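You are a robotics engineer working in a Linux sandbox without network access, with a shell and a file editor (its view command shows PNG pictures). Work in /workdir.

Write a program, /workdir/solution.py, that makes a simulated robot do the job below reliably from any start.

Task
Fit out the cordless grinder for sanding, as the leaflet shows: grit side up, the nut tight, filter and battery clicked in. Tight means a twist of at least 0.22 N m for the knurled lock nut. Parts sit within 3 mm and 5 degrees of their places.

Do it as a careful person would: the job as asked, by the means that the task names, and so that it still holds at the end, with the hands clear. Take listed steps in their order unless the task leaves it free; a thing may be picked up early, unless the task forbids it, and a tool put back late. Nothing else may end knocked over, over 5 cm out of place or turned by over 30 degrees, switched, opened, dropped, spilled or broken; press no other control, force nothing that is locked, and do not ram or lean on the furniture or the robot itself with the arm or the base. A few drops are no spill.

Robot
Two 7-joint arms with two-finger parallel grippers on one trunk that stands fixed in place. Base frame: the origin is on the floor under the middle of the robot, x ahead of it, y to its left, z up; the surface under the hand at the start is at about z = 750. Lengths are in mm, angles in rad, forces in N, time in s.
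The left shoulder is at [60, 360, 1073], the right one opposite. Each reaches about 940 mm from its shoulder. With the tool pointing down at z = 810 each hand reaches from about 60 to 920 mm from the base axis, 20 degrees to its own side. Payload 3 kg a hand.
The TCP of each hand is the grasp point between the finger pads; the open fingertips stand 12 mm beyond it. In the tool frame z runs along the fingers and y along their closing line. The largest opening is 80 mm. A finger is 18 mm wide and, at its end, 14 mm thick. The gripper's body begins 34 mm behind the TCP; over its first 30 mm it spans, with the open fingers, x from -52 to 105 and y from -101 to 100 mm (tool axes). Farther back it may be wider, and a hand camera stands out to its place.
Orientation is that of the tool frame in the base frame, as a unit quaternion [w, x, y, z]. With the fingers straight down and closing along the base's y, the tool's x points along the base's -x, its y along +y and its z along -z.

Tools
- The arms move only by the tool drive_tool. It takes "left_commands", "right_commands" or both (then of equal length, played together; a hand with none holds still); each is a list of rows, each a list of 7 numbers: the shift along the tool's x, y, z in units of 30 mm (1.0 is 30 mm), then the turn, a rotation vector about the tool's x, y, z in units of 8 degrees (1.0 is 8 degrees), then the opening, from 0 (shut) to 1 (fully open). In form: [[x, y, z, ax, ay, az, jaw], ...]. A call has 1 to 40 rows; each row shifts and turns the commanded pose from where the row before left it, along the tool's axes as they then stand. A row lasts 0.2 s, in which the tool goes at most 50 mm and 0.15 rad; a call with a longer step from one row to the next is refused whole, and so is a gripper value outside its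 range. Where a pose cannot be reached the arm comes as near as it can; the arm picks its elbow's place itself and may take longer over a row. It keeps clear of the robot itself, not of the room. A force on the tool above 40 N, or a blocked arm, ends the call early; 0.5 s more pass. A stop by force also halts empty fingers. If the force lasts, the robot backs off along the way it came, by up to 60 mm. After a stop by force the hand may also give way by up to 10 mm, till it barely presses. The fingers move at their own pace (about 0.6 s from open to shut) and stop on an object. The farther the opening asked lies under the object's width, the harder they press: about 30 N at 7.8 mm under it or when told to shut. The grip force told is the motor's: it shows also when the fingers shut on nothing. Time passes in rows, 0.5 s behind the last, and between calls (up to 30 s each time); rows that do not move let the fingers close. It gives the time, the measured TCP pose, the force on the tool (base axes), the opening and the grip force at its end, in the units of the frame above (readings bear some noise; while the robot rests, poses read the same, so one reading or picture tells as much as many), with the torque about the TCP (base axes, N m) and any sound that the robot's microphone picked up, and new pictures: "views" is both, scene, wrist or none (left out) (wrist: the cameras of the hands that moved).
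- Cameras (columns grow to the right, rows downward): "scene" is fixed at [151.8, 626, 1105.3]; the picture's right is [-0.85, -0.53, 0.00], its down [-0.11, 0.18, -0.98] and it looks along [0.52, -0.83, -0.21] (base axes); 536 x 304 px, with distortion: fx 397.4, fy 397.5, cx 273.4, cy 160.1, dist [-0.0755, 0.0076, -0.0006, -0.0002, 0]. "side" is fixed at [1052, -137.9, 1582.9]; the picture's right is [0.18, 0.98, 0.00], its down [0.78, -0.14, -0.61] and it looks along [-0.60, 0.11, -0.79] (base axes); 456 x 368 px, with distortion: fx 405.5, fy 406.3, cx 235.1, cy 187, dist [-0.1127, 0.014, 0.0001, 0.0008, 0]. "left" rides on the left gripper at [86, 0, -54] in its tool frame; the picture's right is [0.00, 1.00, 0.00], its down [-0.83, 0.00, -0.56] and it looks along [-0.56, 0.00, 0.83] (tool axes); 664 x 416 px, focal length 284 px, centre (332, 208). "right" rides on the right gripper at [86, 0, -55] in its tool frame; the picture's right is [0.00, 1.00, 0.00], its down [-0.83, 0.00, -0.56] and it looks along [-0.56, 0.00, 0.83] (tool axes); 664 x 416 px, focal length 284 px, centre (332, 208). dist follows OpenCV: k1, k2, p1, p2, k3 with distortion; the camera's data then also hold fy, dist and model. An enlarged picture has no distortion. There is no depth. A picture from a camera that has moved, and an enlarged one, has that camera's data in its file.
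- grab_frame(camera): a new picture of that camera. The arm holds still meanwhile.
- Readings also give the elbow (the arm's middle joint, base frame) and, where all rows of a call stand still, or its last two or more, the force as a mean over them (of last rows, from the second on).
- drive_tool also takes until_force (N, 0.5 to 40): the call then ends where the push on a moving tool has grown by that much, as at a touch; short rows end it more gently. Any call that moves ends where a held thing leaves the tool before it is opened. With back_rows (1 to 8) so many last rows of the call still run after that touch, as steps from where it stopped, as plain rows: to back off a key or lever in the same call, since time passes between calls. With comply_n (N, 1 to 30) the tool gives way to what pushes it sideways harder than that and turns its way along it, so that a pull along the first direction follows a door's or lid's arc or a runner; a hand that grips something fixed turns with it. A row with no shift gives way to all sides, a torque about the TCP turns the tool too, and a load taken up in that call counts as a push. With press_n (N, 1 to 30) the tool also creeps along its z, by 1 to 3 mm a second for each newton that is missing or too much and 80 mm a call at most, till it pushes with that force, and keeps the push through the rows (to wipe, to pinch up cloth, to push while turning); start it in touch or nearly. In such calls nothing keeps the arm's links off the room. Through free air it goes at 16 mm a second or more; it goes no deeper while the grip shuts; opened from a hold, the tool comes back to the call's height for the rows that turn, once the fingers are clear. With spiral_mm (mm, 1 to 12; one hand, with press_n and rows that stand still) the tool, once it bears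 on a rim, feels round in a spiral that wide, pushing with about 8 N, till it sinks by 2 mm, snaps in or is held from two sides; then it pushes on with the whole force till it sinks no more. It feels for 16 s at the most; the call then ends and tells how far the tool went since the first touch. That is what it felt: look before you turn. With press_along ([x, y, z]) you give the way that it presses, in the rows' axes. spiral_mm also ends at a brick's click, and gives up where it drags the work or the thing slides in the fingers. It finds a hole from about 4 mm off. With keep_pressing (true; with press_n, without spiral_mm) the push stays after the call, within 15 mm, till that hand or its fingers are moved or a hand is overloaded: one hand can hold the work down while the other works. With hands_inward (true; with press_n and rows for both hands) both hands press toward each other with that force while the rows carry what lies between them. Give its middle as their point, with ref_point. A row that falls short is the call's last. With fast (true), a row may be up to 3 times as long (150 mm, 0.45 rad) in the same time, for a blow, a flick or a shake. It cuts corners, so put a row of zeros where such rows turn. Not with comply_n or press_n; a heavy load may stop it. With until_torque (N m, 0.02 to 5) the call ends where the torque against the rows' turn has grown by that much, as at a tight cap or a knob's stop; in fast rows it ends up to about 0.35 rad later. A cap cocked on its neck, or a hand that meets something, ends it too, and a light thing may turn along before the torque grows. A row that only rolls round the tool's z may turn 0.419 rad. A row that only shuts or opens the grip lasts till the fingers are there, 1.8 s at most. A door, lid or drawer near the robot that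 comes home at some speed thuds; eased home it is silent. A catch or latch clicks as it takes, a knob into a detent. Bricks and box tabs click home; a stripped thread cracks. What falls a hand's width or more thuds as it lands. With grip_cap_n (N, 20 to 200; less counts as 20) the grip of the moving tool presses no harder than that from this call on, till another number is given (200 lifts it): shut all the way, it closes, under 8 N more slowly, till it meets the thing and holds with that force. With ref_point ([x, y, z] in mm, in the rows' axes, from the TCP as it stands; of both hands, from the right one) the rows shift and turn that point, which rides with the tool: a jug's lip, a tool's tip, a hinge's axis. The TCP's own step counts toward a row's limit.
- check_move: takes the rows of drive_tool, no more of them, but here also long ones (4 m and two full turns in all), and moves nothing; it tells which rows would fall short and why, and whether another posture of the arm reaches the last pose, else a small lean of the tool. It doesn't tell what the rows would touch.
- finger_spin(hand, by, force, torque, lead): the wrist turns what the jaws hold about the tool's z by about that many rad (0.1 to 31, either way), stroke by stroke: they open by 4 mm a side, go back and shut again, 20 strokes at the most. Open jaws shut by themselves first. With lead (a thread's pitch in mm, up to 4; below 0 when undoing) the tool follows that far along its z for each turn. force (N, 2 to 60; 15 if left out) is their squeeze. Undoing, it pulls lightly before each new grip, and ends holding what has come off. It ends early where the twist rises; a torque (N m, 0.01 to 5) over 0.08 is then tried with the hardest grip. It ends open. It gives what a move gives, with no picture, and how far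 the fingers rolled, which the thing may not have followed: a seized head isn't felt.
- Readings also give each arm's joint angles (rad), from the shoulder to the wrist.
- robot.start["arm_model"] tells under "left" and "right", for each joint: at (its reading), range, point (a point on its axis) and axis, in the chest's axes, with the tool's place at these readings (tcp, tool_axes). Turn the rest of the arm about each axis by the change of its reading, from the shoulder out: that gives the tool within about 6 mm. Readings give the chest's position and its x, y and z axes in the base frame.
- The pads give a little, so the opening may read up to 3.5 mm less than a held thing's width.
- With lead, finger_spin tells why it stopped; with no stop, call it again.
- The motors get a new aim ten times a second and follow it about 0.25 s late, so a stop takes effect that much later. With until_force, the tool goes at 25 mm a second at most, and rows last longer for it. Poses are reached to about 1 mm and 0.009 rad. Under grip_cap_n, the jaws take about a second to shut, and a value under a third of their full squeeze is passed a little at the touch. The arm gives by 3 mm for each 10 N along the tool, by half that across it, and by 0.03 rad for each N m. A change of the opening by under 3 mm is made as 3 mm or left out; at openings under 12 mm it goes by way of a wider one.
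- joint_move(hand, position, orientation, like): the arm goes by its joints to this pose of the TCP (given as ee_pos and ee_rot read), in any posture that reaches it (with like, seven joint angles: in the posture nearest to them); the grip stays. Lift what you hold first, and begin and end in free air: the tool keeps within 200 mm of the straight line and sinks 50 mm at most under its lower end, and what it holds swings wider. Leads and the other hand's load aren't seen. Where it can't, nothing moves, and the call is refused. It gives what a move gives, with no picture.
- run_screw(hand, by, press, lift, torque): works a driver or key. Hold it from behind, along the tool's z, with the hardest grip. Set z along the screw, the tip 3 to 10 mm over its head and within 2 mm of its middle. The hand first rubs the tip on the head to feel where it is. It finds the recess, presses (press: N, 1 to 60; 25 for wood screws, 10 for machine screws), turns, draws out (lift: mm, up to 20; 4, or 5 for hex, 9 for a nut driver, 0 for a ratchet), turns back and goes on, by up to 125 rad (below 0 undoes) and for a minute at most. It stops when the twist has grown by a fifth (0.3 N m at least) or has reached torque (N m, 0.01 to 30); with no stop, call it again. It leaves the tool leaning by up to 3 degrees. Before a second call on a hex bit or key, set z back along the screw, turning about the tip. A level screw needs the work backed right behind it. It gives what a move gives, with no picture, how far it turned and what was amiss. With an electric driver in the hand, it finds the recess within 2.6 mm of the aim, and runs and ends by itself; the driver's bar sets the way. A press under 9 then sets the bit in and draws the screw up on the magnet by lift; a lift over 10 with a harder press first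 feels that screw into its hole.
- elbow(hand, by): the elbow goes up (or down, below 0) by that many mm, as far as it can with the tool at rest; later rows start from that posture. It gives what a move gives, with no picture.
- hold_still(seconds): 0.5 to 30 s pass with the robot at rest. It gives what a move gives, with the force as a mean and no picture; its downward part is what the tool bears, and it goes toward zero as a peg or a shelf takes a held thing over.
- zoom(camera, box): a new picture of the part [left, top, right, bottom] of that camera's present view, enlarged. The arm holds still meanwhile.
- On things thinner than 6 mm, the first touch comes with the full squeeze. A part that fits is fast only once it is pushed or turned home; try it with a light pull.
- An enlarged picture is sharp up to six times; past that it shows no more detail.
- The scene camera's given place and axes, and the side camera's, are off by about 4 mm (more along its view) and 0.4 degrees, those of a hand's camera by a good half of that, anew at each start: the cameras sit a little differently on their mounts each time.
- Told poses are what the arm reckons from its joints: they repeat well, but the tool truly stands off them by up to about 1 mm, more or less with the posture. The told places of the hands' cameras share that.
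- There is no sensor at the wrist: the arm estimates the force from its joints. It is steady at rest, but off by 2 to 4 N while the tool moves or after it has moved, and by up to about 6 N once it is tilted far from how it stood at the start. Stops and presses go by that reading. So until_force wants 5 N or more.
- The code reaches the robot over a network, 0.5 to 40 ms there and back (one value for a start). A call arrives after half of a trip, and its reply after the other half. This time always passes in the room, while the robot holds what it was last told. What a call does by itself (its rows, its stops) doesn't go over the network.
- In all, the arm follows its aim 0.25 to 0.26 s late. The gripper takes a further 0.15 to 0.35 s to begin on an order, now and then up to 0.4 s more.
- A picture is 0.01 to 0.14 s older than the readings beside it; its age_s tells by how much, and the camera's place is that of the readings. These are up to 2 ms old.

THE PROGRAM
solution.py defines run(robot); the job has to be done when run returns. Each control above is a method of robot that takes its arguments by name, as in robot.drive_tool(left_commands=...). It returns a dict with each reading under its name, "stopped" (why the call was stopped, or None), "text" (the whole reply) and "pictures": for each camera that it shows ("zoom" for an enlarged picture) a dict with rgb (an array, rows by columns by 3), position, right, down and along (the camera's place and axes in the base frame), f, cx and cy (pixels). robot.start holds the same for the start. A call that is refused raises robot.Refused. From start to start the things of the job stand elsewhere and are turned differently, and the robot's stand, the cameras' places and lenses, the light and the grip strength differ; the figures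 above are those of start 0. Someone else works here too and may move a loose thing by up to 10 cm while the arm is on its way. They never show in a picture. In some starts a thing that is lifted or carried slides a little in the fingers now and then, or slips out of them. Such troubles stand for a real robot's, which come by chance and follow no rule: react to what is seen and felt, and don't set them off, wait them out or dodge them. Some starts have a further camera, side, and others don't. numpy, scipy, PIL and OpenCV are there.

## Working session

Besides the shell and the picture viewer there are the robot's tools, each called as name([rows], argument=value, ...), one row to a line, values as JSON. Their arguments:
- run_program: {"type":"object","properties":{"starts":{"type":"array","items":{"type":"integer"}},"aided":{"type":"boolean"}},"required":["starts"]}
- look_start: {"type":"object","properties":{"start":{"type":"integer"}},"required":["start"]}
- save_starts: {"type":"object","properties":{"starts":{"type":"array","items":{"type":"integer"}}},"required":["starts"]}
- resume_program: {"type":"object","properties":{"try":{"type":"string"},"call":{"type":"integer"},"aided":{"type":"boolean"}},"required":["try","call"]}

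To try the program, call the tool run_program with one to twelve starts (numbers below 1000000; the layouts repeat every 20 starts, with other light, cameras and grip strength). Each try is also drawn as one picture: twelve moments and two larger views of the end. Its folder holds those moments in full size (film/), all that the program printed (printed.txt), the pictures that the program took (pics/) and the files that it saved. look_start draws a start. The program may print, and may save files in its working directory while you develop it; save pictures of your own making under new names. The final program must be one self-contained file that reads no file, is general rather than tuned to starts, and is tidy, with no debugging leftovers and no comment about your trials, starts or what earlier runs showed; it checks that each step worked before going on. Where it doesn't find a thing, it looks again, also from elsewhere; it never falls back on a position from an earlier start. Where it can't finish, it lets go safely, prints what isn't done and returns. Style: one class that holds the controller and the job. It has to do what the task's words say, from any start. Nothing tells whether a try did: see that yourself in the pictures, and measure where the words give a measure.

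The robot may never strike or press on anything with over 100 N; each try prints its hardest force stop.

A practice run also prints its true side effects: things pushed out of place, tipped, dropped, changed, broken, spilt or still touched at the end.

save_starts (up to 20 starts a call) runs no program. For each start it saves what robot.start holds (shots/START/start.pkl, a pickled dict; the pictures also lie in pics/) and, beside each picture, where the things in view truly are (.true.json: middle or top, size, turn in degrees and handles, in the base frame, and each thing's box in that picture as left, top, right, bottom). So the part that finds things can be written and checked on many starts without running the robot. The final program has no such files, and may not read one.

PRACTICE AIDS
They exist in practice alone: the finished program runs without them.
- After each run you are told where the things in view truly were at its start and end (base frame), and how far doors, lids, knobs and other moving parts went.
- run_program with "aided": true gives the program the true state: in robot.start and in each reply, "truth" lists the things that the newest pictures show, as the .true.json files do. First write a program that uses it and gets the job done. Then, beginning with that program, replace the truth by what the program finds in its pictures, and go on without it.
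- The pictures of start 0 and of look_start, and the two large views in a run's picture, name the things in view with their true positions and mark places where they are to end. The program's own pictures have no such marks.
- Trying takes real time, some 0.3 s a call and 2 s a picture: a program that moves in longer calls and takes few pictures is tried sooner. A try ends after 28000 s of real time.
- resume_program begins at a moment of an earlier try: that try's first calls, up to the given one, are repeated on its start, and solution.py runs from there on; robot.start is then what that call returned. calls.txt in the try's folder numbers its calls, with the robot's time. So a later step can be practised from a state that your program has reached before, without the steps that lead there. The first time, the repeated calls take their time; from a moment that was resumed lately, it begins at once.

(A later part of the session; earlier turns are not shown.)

```bash
cd /workdir && sed -n 330,660p src/e_job.py
```

```text
        for number, spot in enumerate(np.vstack([spots, spots + (70, 45, 0), spots - (70, 45, 0)]), 1):
            doubts = [doubt for doubt in self.take_stock(self.look_at(np.minimum(spot, (60, 420, 0))))
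                      if doubt.merit > 0.7 and all(gap(doubt.place, place)[0] > 20 for place in visited)]
            if doubts and (near is not None or number >= len(spots)):
                part, place = best(doubts).part, best(doubts).place
                visited.append(place)
                if self.attempt(self.look_at, apply(place, part.middle), 230, Z if part.period else place[:3, 2]):
                    self.examine(part, place)
            if not self.lost:
                return

    def find(self, part):
        """Make sure of a part's place."""
        self.survey(self.lost[part.name] if part.name in self.lost else self.places[part.name][:3, 3])
        if part.name in self.lost:
            raise RuntimeError(f"the {part.name} is not to be found")

    def sight_held(self):
        """Measure how the held part sits in the fingers, and give the view of the hand that holds it."""
        part, axes = self.held.part, self.tool[:3, :3]
        pose, others = self.tool @ self.held.pose, self.things(but=part)
        views = [self.picture(apply(pose, part.skin))]
        found = rate(part, fit(part, pose, views, others, (2, 1, 2, 2, 5, 2), (2.5, 1.5, 1, 0.7, 0.5), axes=axes),
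                     views, others)
        for doubt, reach, step, sweep in (SURE, 12, 1.5, 30), (0.55 if part.by_rim else 0.75, 39, 3, 90):
            if found.merit < doubt:
                views = views if reach < 20 else [self.picture()]
                slips = [turn(X, a / 2) if part.by_rim else turn(Y, a) for a in range(-sweep, sweep + 1, 5)]
                shifts = grid(reach, step) @ axes[:, [0, 2, 1]].T
                guesses = [(self.tool @ slip @ self.held.pose, shifts) for slip in slips]
                guesses += [(found.pose @ twin, shifts) for twin in part.twins if not part.by_rim]
                slipped = best_pose(part, guesses, views, others, (3, 1, 3, 3, 6, 3), step, axes=axes)
                found = slipped if slipped.merit > found.merit + 0.04 else found
            if part is GUARD:
                found = settle_yaw(found, views, others)
        if self.watch is not None:
            above = [self.picture(apply(found.pose, part.skin), self.other, self.kit @ inverse(self.watch))]
            found = best_pose(part, [(found.pose, grid(9, 1.5))], above, [], (5, 5, 0.03, 0.05, 0.05, 1), 1.5, 1)
        if found.merit < (0.4 if part.by_rim else LIKELY):
            raise RuntimeError(f"the {part.name} is not to be seen in the fingers")
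        self.held.pose = inverse(self.tool) @ found.pose
        return views[0]

    # ------------------------------------------------------------ taking and setting down

    def awkwardness(self, hand, tool, grip, part, but=None):
        """The cost of a hand's coming to a grip; infinite where it would touch something."""
        cost = self.effort(hand, tool) if part.by_rim or tool[2, 2] < -0.42 else np.inf
        for pose in (tool, tool @ frame(-STAND_OFF / 2 * Z), tool @ frame(-STAND_OFF * Z)):
            if cost < np.inf:
                free = 2 * self.finger_room(pose, grip.width + SPARE, part, 6)
                free = free if free < 4 else min(free, self.body_room(hand, pose, but))
                cost += np.inf if free < 4 else max(0, 12 - free) / 2
        return cost if cost == np.inf or self.finger_room(tool, grip.width + SPARE, part) > -1 else np.inf

    def choose_grip(self, part, targets, fitting):
        """The easiest hand and grip to take a part to one of the (pose, cost) targets, or None."""
        pose = self.places[part.name]
        picks = [(grip.cost + strain(hand, self.kit @ pose @ grip.pose), hand, grip)
                 for hand in SIDES for grip in part.grips if grip.fits or not fitting]
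        targets = sorted(((target, cost + gap(pose, target)[1] / 120) for target, cost in targets), key=lambda t: t[1])
        leads_on = functools.cache(lambda index: fitting or self.leads_on(part, targets[index][0]))
        plan, least = None, np.inf
        for bound, hand, grip in sorted(picks, key=lambda pick: pick[0]):
            if not targets or bound + targets[0][1] >= least:
                break
            if room(apply(grip.pose, finger_skin(grip.width + 6)), [(part, np.eye(4))]) < 0:
                continue
            taking = grip.cost + self.awkwardness(hand, self.kit @ pose @ grip.pose, grip, part) + (hand != self.hand)
            for index, (target, cost) in enumerate(targets):
                if taking + cost >= least - 0.5:
                    break
                cost += taking + self.awkwardness(hand, self.kit @ target @ grip.pose, grip, part, but=part)
                cost += 25 if cost < least and not leads_on(index) else 0
                if cost < least:
                    plan, least = Record(hand=hand, grip=grip, opening=grip.width + SPARE, target=target), cost
        return plan

    def plan_fitting(self, part):
        return self.choose_grip(part, seats_of(part), fitting=True)

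    def leads_on(self, part, pose):
        """Whether one grip would take a part from this pose to its seat or, if it lies on its side, stand it up."""
        upright = pose[2, 2] > 0.99
        return any(self.awkwardness(hand, self.kit @ pose @ grip.pose, grip, part, but=part) < 8
                   and (not upright or any(strain(hand, self.kit @ seat @ grip.pose) < 3 for seat, _ in seats_of(part)))
                   for grip in part.grips if (grip.fits if upright else grip.pose[2, 2] < -0.45 and grip.cost < 8)
                   for hand in SIDES)

    def spare_places(self, part, pose, shunned=None):
        """Free resting poses on the board, away from a shunned point, each with its cost.

        A part that cannot be stood up is best laid down with its top toward the robot.
        """
        spots = [spot for spot in np.array(SPARE_PLACES)
                 if room(apply(self.kit, [spot + 45 * Z]), self.things(but=part), 45) > 44
                 and (shunned is None or np.linalg.norm(spot - shunned) > NEIGHBOURLY + 40)]
        for spot, rest, yaw in itertools.product(spots, [turn(Y, 45)] if part.by_rim else part.rests, range(0, 360, 30)):
            place = turn(Z, yaw) @ rest @ frame(-part.middle)
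            place = frame(spot - apply(place, part.skin)[:, 2].min() * Z) @ place
            if place[2, 2] > -0.1 and max(gap(pose, place)) > 20:
                yield place, gap(pose, place)[0] / 100 + (0 if place[2, 2] > 0.99 else 45 + 5 * place[0, 2])

    def approach(self, part, planner):
        """Bring the open fingers round a part, planning anew till the plan suits what is measured from close by.

        Gives the plan, or None if the planner finds none.
        """
        for tolerance in 4, 5, 7, 10:
            plan = planner(part)
            if not plan:
                return None
            self.use(plan.hand)
            self.jaw[self.hand] = 80
            planned = self.kit @ self.places[part.name] @ plan.grip.pose
            self.travel(planned @ frame(-STAND_OFF * Z))
            view = self.sight_kit()
            if not self.sight(part):
                raise RuntimeError(f"the {part.name} is no longer where it was")
            for other in self.neighbours(part, 100):
                if self.shows(view, other):
                    self.sight(other)
            tool = self.kit @ self.levelled(part) @ plan.grip.pose
            way = [tool @ frame(-back * Z) for back in (25, 12, 0)]
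            if max(gap(planned, tool)) < tolerance and all(
                    self.finger_room(pose, plan.opening, part, 6) > 0.9 and self.body_room(self.hand, pose, part) > 2
                    for pose in way):
                self.grip(plan.opening)
                self.drive(*way, step=4.5, until_force=9)
                if gap(self.tool, tool)[0] > 2.5:
                    raise self.mishap(tool, f"the fingers did not get to the {part.name}")
                return plan
        raise RuntimeError(f"the measures of the {part.name} do not agree")

    def is_on_post(self, part):
        place = self.places[part.name]
        return place[2, 2] > 0.99 and np.linalg.norm([DISC_POST, PAD_POST] - place[:3, 3], axis=1).min() < 7

    def levelled(self, part):
        """A part's place, made level if it lies on a post."""
        return frame(self.places[part.name][:3, 3]) if part.by_rim and self.is_on_post(part) else self.places[part.name]

    def take(self, part, plan):
        """Close the fingers on a part and lift it."""
        self.grip(0)
        if not max(0.7, plan.grip.width - 6) < self.opening < plan.grip.width + 6:
            raise self.mishap(self.tool, f"the fingers did not get hold of the {part.name}")
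        pose = inverse(self.tool) @ self.kit @ self.places.pop(part.name)
        self.held = Record(part=part, hand=self.hand, pose=pose, width=self.opening)
        self.go(frame(25 * Z) @ self.tool, step=5, until_force=15)
        self.sight_held()

    def carrying(self, pose, height=0):
        """The tool pose that holds the part this high over a pose of the kit's frame."""
        return self.kit @ frame(height * Z) @ pose @ inverse(self.held.pose)

    def held_place(self):
        return inverse(self.kit) @ self.tool @ self.held.pose

    def back_off(self):
        """Open the fingers and draw them back."""
        self.grip(self.opening + SPARE)
        self.go(self.tool @ frame(-STAND_OFF * Z), step=12)

    def release(self):
        self.places[self.held.part.name], self.held = self.held_place(), None
        self.back_off()

    def line_up(self, pose, height):
        """Hold the part just over a pose of the kit's frame, as measured in one view of both."""
        for _ in range(3):
            if self.body_room(self.hand, self.carrying(pose)) < 0:
                raise RuntimeError(f"the {self.held.part.name} has shifted too far in the fingers")
            self.go(self.carrying(pose, height), step=5, turn_step=3, until_force=15)
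            self.sight_kit(self.sight_held())
            if max(gap(self.tool, self.carrying(pose, height))) < 1:
                return

    def set_down(self, target):
        self.travel(self.carrying(target, 40))
        self.sight_held()
        self.line_up(target, 8)
        self.drive(self.carrying(target, -1), step=2, until_force=7)
        self.release()

    def plan_move(self, part, shunned=None):
        """A plan to put a part down where there is room about it, upright if possible, or None.

        A ring that stands on its edge may be taken from either face.
        """
        place = self.places[part.name]
        for face in EITHER_FACE if not part.period and place[2, 2] < 0.3 else FLAT:
            self.places[part.name] = place @ face
            plan = self.choose_grip(part, self.spare_places(part, place @ face, shunned), fitting=False)
            if plan:
                return plan
        self.places[part.name] = place
        return None

    def move_aside(self, part, shunned=None):
        plan = self.approach(part, lambda part: self.plan_move(part, shunned))
        if plan:
            self.take(part, plan)
            self.set_down(plan.target)
        return bool(plan)

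    def plan_drag(self, part):
        """A way to slide a part under the shut fingertips: into the open, or a flat one to the board's edge."""
        place = self.places[part.name]
        if apply(place, part.skin)[:, 2].min() > -5:
            floor, goals = BOARD, np.array(EDGE_PLACES if part.by_rim else SPARE_PLACES)
        elif part.by_rim:
            return None
        else:
            floor, goals = BENCH_TOP, np.array(BENCH_PLACES)
        start, top = np.r_[apply(place, part.middle)[:2], goals[0, 2]], relief(np.eye(4), [(part, place)])
        points = [start] + [start + 32 * turn(Z, a)[:3, 0] for a in range(0, 360, 60) if part.by_rim]
        touches = []
        for hand, point, yaw, tilt in itertools.product(SIDES, points, range(0, 360, 20), (0, -25, -45)):
            tool = frame(point) @ grips(0 * Z, [yaw], [tilt], 0)[0].pose
            tips = apply(tool, FINGER_SKIN)
            tool = frame((top(tips) - tips[:, 2]).max() * Z) @ tool
            grip = Record(pose=inverse(place) @ frame(8 * Z) @ tool, width=-SPARE)
            cost = self.awkwardness(hand, self.kit @ tool, grip, part) - tilt / 20 + 3 * (point is not start)
            touches += [Record(hand=hand, grip=grip, tool=tool, cost=cost)] * int(cost < np.inf)
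        radius = np.linalg.norm((apply(place, part.skin) - start)[:, :2], axis=1).max() + 3
        others = [(thing, inverse(self.kit) @ pose) for thing, pose in self.obstacles(but=part)]
        ends = drag_ends(start, radius, goals, floor, others)
        for end, plan in itertools.product(ends, sorted(touches, key=lambda touch: touch.cost)[:60]):
            way = self.kit @ subdivide([plan.tool, frame(end - start) @ plan.tool], 15, 1)[::-1]
            if all(strain(plan.hand, tool) < 6 and self.finger_room(tool, 0, part, 6) > 2
                   and self.body_room(plan.hand, tool, part) > 4 for tool in way):
                return Record(shift=end - start, opening=0, **vars(plan))
        return None

    def drag(self, part):
        """Slide a part to where it is easier to grip; tell whether there was a way to."""
        plan = self.approach(part, self.plan_drag)
        if plan:
            if not self.nudge(-18 * Z, until_force=6)["stopped"]:
                raise RuntimeError(f"the fingers do not feel the {part.name}")
            self.drive(frame(self.kit[:3, :3] @ plan.shift) @ self.tool, step=4, until_force=14,
                       press_n=8, press_along=(-self.tool[2, :3]).tolist())
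            self.places[part.name] = frame(plan.shift) @ self.places[part.name]
            self.go(frame(15 * Z) @ self.tool, step=5)
            self.back_off()
            self.find(part)
        return bool(plan)

    def blocks(self, other, part):
        """Whether a part could be gripped if the other one were gone."""
        place = self.places.pop(other.name)
        plan = self.plan_rim(part) if part.by_rim else self.plan_move(part)
        self.places[other.name] = place
        return bool(plan)

    def make_room(self, part):
        """Do one thing toward getting a good grip on a part: move it, move a neighbour, or slide it."""
        spot, neighbours = self.places[part.name][:3, 3], self.neighbours(part, NEIGHBOURLY)
        if not (self.move_aside(part)
                or any(self.blocks(other, part) and self.move_aside(other, spot) for other in neighbours)
                or self.drag(part) or any(self.move_aside(other, spot) for other in neighbours)):
            raise RuntimeError(f"there is no room to grip the {part.name}")

    def fetch(self, part):
        """Take a part in a grip that serves for fitting it, and give the seat to go to."""
        planner, take = (self.plan_rim, self.take_by_rim) if part.by_rim else (self.plan_fitting, self.take)
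        for _ in range(6):
            plan = self.approach(part, planner)
            if plan:
                take(part, plan)
                return plan.target
            self.make_room(part)
        raise RuntimeError(f"no grip serves for fitting the {part.name}")

    def off_post(self, part, hand, side, flip):
        """The flattest way to tip a part up on its post from one side: grips with open fingers, then shut ones."""
        place, path = self.kit @ self.levelled(part) @ side, []
        for lift in range(0, 21, 5):
            for slope in range(40, 73, 4):
                grip = rim_grip(part, lift, slope, 3)
                tool = place @ grip.pose @ flip
                if strain(hand, tool) < np.inf and self.body_room(hand, tool) > 6:
                    path.append(grip)
                    break
            else:
                return None
        return Record(path=path, off=[rim_grip(part, lift, slope) for lift in np.linspace(24, slope, 5)],
                      depth=RIM_DEPTH, merit=-slope / 4 - self.effort(hand, tool))

    def off_rest(self, part, hand, side, flip):
        """The deepest and straightest way to take a part that leans or juts out, and to raise it about its far edge."""
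        place = self.kit @ self.places[part.name] @ side
        for depth, slope in sorted(itertools.product((13, 10, 7, 5), range(0, 73, 8)), key=lambda p: p[1] - 6 * p[0]):
            grip = rim_grip(part, 0, slope, 2, depth)
            tool = place @ grip.pose @ flip
            if strain(hand, tool) < np.inf and self.finger_room(tool, grip.width + 6) > 1:
                off = [rim_grip(part, lift, slope, 0, depth, RIM_RADIUS) for lift in np.linspace(0, slope, 7)[1:]]
                way = [tool, tool @ frame(-STAND_OFF * Z), *(place @ step.pose @ flip for step in off[1::2])]
                if all(strain(hand, pose) < np.inf and self.body_room(hand, pose, part) > 5
                       and self.finger_room(pose, grip.width + 6, part) > 1 for pose in way):
                    return Record(path=[grip], off=off, depth=depth, merit=depth - slope / 6 - self.effort(hand, tool))
        return None

    def plan_rim(self, part):
        """The easiest hand and sides from which to take a flat part by its rim and bring it to its seat, or None."""
        plans, over = [], 0 if self.places[part.name][2, 2] > 0 else 180
        face = about((part.underside + part.thickness / 2) * Z, turn(X, over))
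        for hand, roll in itertools.product(SIDES, (0, 180)):
            seats, flip = [], turn(Z, roll + over)
            for seat in (part.seat @ turn(Z, yaw) for yaw in range(25, 156, 10)):
                tool = self.kit @ frame(6 * Z) @ seat @ rim_grip(part, 0, 0).pose @ turn(Z, roll)
                free = min(self.body_room(hand, tool, part), 9)
                if free - strain(hand, tool) > -8:
                    seats.append(Record(pose=seat, merit=free - self.effort(hand, tool)))
            for side in (turn(Z, yaw) @ face for yaw in range(-175, 180, 10) if seats):
                plan = (self.off_post if self.is_on_post(part) else self.off_rest)(part, hand, side, flip)
                if plan:
                    for grip in plan.path + plan.off:
                        grip.pose = side @ grip.pose @ flip
                    plan.merit += best(seats).merit + max(self.plan_watch(OTHER[hand]).merit, -20)
                    plans.append(Record(hand=hand, roll=roll, grip=plan.path[0], opening=plan.path[0].width + 6,
                                        target=best(seats).pose, **vars(plan)))
        return best(plans) if plans else None

    def take_by_rim(self, part, plan):
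        """With one finger under a flat part's rim, close on that and lift the part."""
        place = self.kit @ self.levelled(part)
        for grip in plan.path:
            self.jaw[self.hand] = grip.width
            self.drive(*3 * [place @ grip.pose], step=3, turn_step=2)
```

```bash
cd /workdir && sed -n 660,960p src/e_job.py
```

```text
            self.drive(*3 * [place @ grip.pose], step=3, turn_step=2)
        self.grip(0)
        self.drive(*(place @ grip.pose for grip in plan.off), step=2)
        self.go(frame(30 * Z) @ self.tool, step=5)
        if self.opening < part.thickness / 5:
            raise self.mishap(place @ plan.grip.pose, f"the fingers did not get hold of the {part.name}")
        del self.places[part.name]
        wedged = min((rim_grip(part, 0, skew, 0, plan.depth) for skew in range(45)),
                     key=lambda grip: abs(grip.width - self.opening))
        self.held = Record(part=part, hand=self.hand, pose=inverse(wedged.pose @ turn(Z, plan.roll)),
                           width=self.opening, target=plan.target)
        self.sight_held()

    # ------------------------------------------------------------ fitting

    def height_over(self, seat):
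        return (self.held_place() - seat)[2, 3]

    def lower(self, part, seat, home):
        """Lower the held part till it is at most home over its seat; where it stands on a rim, try beside that."""
        clear = part.entry + 4
        self.travel(self.carrying(seat, clear + (14 if part.period == 0 else 28)))
        self.sight_kit(self.sight_held())
        for offset in FEELERS:
            self.line_up(seat, clear)
            aimed = frame(offset) @ seat
            self.go(self.carrying(aimed, clear - 1))
            self.drive(self.carrying(aimed, -0.5), step=2, until_force=7)
            self.sight_held()
            if self.height_over(seat) < home:
                return
            self.go(frame((clear - self.height_over(seat) + 2) * Z) @ self.tool, step=5)
        raise RuntimeError(f"the {part.name} does not go onto its seat")

    def slide_on(self, part):
        """Fit a part that lies loosely on its seat."""
        self.lower(part, self.fetch(part), 2)
        self.release()

    def fit_guard(self, part):
        """The guard overhangs its ring: drawn back against the collar, it binds there and stays level."""
        self.lower(part, self.fetch(part), 2)
        self.nudge(3 * Y, until_force=7)
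        self.release()

    def prop_guard(self):
        """Raise the tipped guard's wall with the left hand's fingertips, and keep it up."""
        tipped, level = (frame(apply(pose, GUARD_BACK)) @ PROP for pose in (self.places[GUARD.name], GUARD.seat))
        self.use("left")
        self.jaw[self.hand] = 0
        self.travel(self.kit @ frame((0, 8, 40)) @ tipped)
        self.sight_kit()
        self.go(self.kit @ frame(6 * Y) @ tipped, step=10)
        self.nudge(-9 * Y, until_force=5)
        self.nudge((level - tipped)[:3, 3] - 1.5 * Y, until_force=7)

    def level_guard(self, tilt):
        """Grip the tipped guard's ring from the front, draw it down and bind it against the collar again."""
        self.use("right")
        if tilt > 7.5:
            self.prop_guard()
        self.hand, self.jaw["right"] = "right", 58
        self.travel(self.kit @ frame(-60 * Y) @ RING_GRIP)
        self.sight_kit()
        self.go(self.kit @ frame(-12 * Y) @ RING_GRIP, step=8)
        self.drive(self.kit @ RING_GRIP, step=2, until_force=7)
        if gap(self.tool, self.kit @ RING_GRIP)[0] < 3:
            self.grip(42)
        if tilt > 7.5:
            self.hand = "left"
            self.go(self.kit @ frame(10 * Y) @ inverse(self.kit) @ self.tool, step=3)
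            self.use("right")
        self.nudge((0, -0.5, -5), until_force=12)
        self.nudge(6 * Y, until_force=12)
        self.grip(58)
        self.go(self.tool @ frame(-12 * Z), self.kit @ frame(-60 * Y) @ RING_GRIP, step=6)

    def plan_watch(self, hand):
        """The easiest pose from which a hand's camera looks nearly straight down on the spindle."""
        options = []
        for lean, yaw in itertools.product((12, 18, 24), (80, 50, 20, -10)):
            pose = aim(apply(self.kit, SPINDLE_TOP * Z), 270, lean, -yaw * SIDES[hand])
            options.append(Record(pose=pose, merit=yaw / 20 - lean / 2 - self.effort(hand, pose)))
        return best(options)

    def watch_spindle(self):
        """Let the other hand's camera look down on the spindle, if it can get there."""
        plan = self.plan_watch(self.other)
        if plan.merit > -np.inf:
            self.hand = self.other
            self.jaw[self.hand] = 80
            self.travel(plan.pose)
            self.sight_kit()
            self.sight_spindle(self.picture(apply(self.kit, SPINDLE.skin)))
            self.hand, self.watch = self.other, self.kit

    def settle(self, pose, height=0):
        """Nudge the hand till the held part stands closely over a pose."""
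        for _ in range(8):
            self.go(self.carrying(pose, height), step=4, turn_step=3)
            if np.linalg.norm((self.held_place() - pose)[:2, 3]) < 0.35:
                return

    def lay_on(self, part):
        """Bring the pad or the disc down over the spindle and draw the fingers off its rim."""
        seat = self.held.target if self.held else self.fetch(part)
        for slant in np.arange(0, 12, 0.5):
            pose = frame(RIM_RADIUS * np.sin(np.radians(slant)) * Z) @ seat @ frame(slant / 30 * X) @ turn(Y, slant)
            fingers = apply(pose @ inverse(self.held.pose), finger_skin(self.opening + 2))
            if part is PAD or fingers[np.hypot(*fingers.T[:2]) < RIM_RADIUS + 1, 2].min() > seat[2, 3]:
                break
        over = SPINDLE_TOP - pose[2, 3] + 3
        self.use(self.held.hand)
        self.travel(self.carrying(frame(-65 * seat[:3, 0]) @ pose, over + 12))
        self.watch_spindle()
        self.travel(self.carrying(pose, over + 12))
        self.sight_spindle(self.picture(apply(self.kit, SPINDLE.skin)), (1.5, 1.5, 1.5))
        for offset in FEELERS:
            aimed = frame(offset) @ pose
            for _ in range(2):
                self.sight_held()
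                self.settle(aimed, over)
            for height in (max(over - 8, 0), 0 if slant else 2):
                self.drive(self.carrying(aimed, height), step=1, until_force=7)
                self.sight_held()
            if self.height_over(pose) < min(over - 5, 8):
                break
            self.go(frame((over + 4 - self.height_over(pose)) * Z) @ self.tool, step=4)
        else:
            raise RuntimeError(f"the {part.name} does not go over the spindle")
        self.places[part.name], self.held, self.watch = seat, None, None
        self.grip(self.opening + 4)
        self.go(frame(-30 * (self.kit @ seat)[:3, 0]) @ self.tool, step=3)
        self.hand = self.other

    def twist(self, axis, sweep, lead=0.0, **options):
        """Turn the hand clockwise about the z of a pose, as far as the wrist allows, and give how far that was."""
        limits = SIDES[self.hand] * np.subtract(self.reading[self.hand + "_joint angles"][6], ROLL_RANGE)
        sweep = np.clip(sweep, *sorted(np.degrees(limits)))
        poses = [axis @ frame(-lead * a / 360 * Z) @ turn(Z, -a) @ inverse(axis) @ self.tool
                 for a in np.linspace(0, sweep, 5)]
        return np.inf if self.drive(*poses, turn_step=19, fast=True, **options)["stopped"] else sweep

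    def run_down(self, part):
        """Turn the nut, which is held on the spindle's tip, down the thread in long strokes."""
        axis, turned = self.kit @ frame(self.held_place()[:3, 3]), 0
        self.places[part.name], self.held = part.seat, None
        self.nudge(-Z)
        while turned < FREE_RUN:
            if turned:
                self.twist(axis, -360)
                self.grip(0)
            turned = min(FREE_RUN, turned + self.twist(axis, FREE_RUN + 1 - turned, PITCH, until_torque=0.2))
            self.grip(48, grip_cap_n=20 if turned < FREE_RUN else 200)
            upright = swing(self.tool[:3, 2], -axis[:3, 2]) @ self.tool
            self.go(frame(apply(axis, (8 - PITCH * turned / 360) * Z), upright[:3, :3]))

    def screw_on(self, part):
        """Put the nut on the spindle, unless it is there already, and make it tight."""
        if np.linalg.norm(self.places[part.name][:2, 3]) > 3:
            self.lower(part, self.fetch(part), 9.9)
            self.run_down(part)
        else:
            self.use("right")
            self.jaw[self.hand] = 48
            tool = self.kit @ frame(self.places[part.name][:3, 3] + 8 * Z) @ DOWN
            self.travel(tool @ frame(-STAND_OFF * Z))
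            self.go(tool, step=5, until_force=9)
        for _ in range(6):
            stopped = self.call("finger_spin", hand=self.hand, by=15, force=20, torque=TIGHT, lead=PITCH)["stopped"]
            if stopped:
                break
        if "rose to the torque" not in str(stopped):
            raise RuntimeError(f"the {part.name} did not become tight")
        self.fast.append(part.name)
        self.back_off()

    def click_in(self, part):
        """Fit a part that has to be pressed home."""
        seat = self.fetch(part)
        self.sounds = ""
        self.lower(part, seat, 12)
        for force in (14, 22, 28, 34):
            if "snap" not in self.sounds:
                self.nudge(-24 * Z, until_force=force)
        if "snap" not in self.sounds:
            raise RuntimeError(f"the {part.name} does not click in")
        self.fast.append(part.name)
        self.release()

    # ------------------------------------------------------------ the job

    def inspect(self, part):
        """Measure a part that should be on its seat."""
        seat = part.seat
        poses = [about(GUARD_PIVOT, turn(X, -tilt)) @ seat for tilt in range(0, 15 if part is GUARD else 1, 2)]
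        for way in (None, 250, 200, 320):
            if way:
                self.look_at(seat[:3, 3], way)
            views = [self.picture(apply(self.kit @ seat, part.skin))]
            found = best_pose(part, [(self.kit @ pose, grid(3, 1)) for pose in poses], views, self.things(but=part),
                              (2, 2, 2, 3, 3, 3), 1.5)
            if found.merit > (LIKELY if way else SURE):
                self.places[part.name] = inverse(self.kit) @ found.pose
                return
        self.lost[part.name] = self.places.pop(part.name)[:3, 3]
        raise RuntimeError(f"the {part.name} is not on its seat")

    def is_fitted(self, part):
        place = self.places.get(part.name)
        if place is None or part.name in FASTENED and part.name not in self.fast:
            return False
        way = np.linalg.norm(apply(place, part.middle) - apply(part.seat, part.middle))
        return way < 6 and angle(place[:3, 2], Z) < (20 if part is GUARD else 5)

    def keep_guard_level(self):
        for _ in range(4):
            self.look_at(GUARD.seat[:3, 3], 250)
            self.inspect(GUARD)
            tilt = angle(self.places[GUARD.name][:3, 2], Z)
            if tilt < 3:
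                return
            self.level_guard(tilt)
        raise RuntimeError("the guard does not stay level")

    def let_go(self):
        """Put the held part down on a free place of the board or, failing that, on whatever is below it."""
        part, place = self.held.part, self.held_place()
        grip = Record(pose=inverse(self.held.pose), width=self.opening)
        targets = [Record(pose=pose, cost=cost + gap(place, pose)[1] / 120
                          + self.awkwardness(self.hand, self.carrying(pose, 3), grip, part))
                   for pose, cost in self.spare_places(part, place)]
        for target in sorted(targets, key=lambda target: target.cost)[:3]:
            if self.held and target.cost < np.inf:
                self.attempt(self.set_down, target.pose)
        if self.held:
            self.drive(frame((BENCH_Z + 15 - self.tool[2, 3]) * Z) @ self.tool, step=4, until_force=7)
            self.release()

    def recover(self, keep):
        """Get the hands clear after a failed step, and put down what is held unless it is to be kept."""
        self.watch = None
        for self.hand in self.other, self.hand:
            if not self.loaded and self.finger_room(self.tool, self.opening) < 20:
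                self.attempt(self.back_off)
        if self.held:
            self.hand = self.held.hand
            if not (self.attempt(self.sight_held) and keep) and self.held:
                self.let_go()

    def install(self, part, step):
        """Fit a part by a step, and check it; after a failure, find the part again and start over."""
        for attempt in range(ATTEMPTS):
            try:
                if attempt:
                    self.recover(keep=part.by_rim)
                if not self.held and (attempt or part.name in self.lost):
                    self.find(part)
                if not self.is_fitted(part):
                    step(part)
                self.inspect(part)
                if self.is_fitted(part):
                    return
                raise RuntimeError("it does not sit rightly")
            except RuntimeError as trouble:
                print(f"Fitting the {part.name}: {trouble}.")
        raise RuntimeError(f"the {part.name} could not be fitted")

    def attempt(self, action, *arguments):
        """Run an action whose failure does not end the job, and tell whether it worked."""
        try:
            action(*arguments)
        except RuntimeError as trouble:
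            print(f"Trouble: {trouble}.")
            return False
        return True

    def run(self):
        steps = (self.fit_guard, self.slide_on, self.lay_on, self.lay_on, self.screw_on, self.click_in, self.click_in)
        level = False
        if self.attempt(self.set_up):
            self.attempt(self.survey)
            for part, step in zip(PARTS, steps):
                if not self.attempt(self.install, part, step):
                    self.attempt(self.recover, False)
                    break
                self.fitted.append(part.name)
                if part is GUARD or NUT.name in self.fitted:
                    level = self.attempt(self.keep_guard_level)
                if part.by_rim:
                    self.attempt(self.park, self.hand)
            for hand in self.hand, self.other:
                self.attempt(self.park, hand)
        undone = [part.name for part in PARTS if part.name not in self.fitted or part is GUARD and not level]
        print("Not in place: " + ", ".join(undone) + "." if undone else "The grinder is fitted out.")


def run(robot):
    GrinderJob(robot).run()
```

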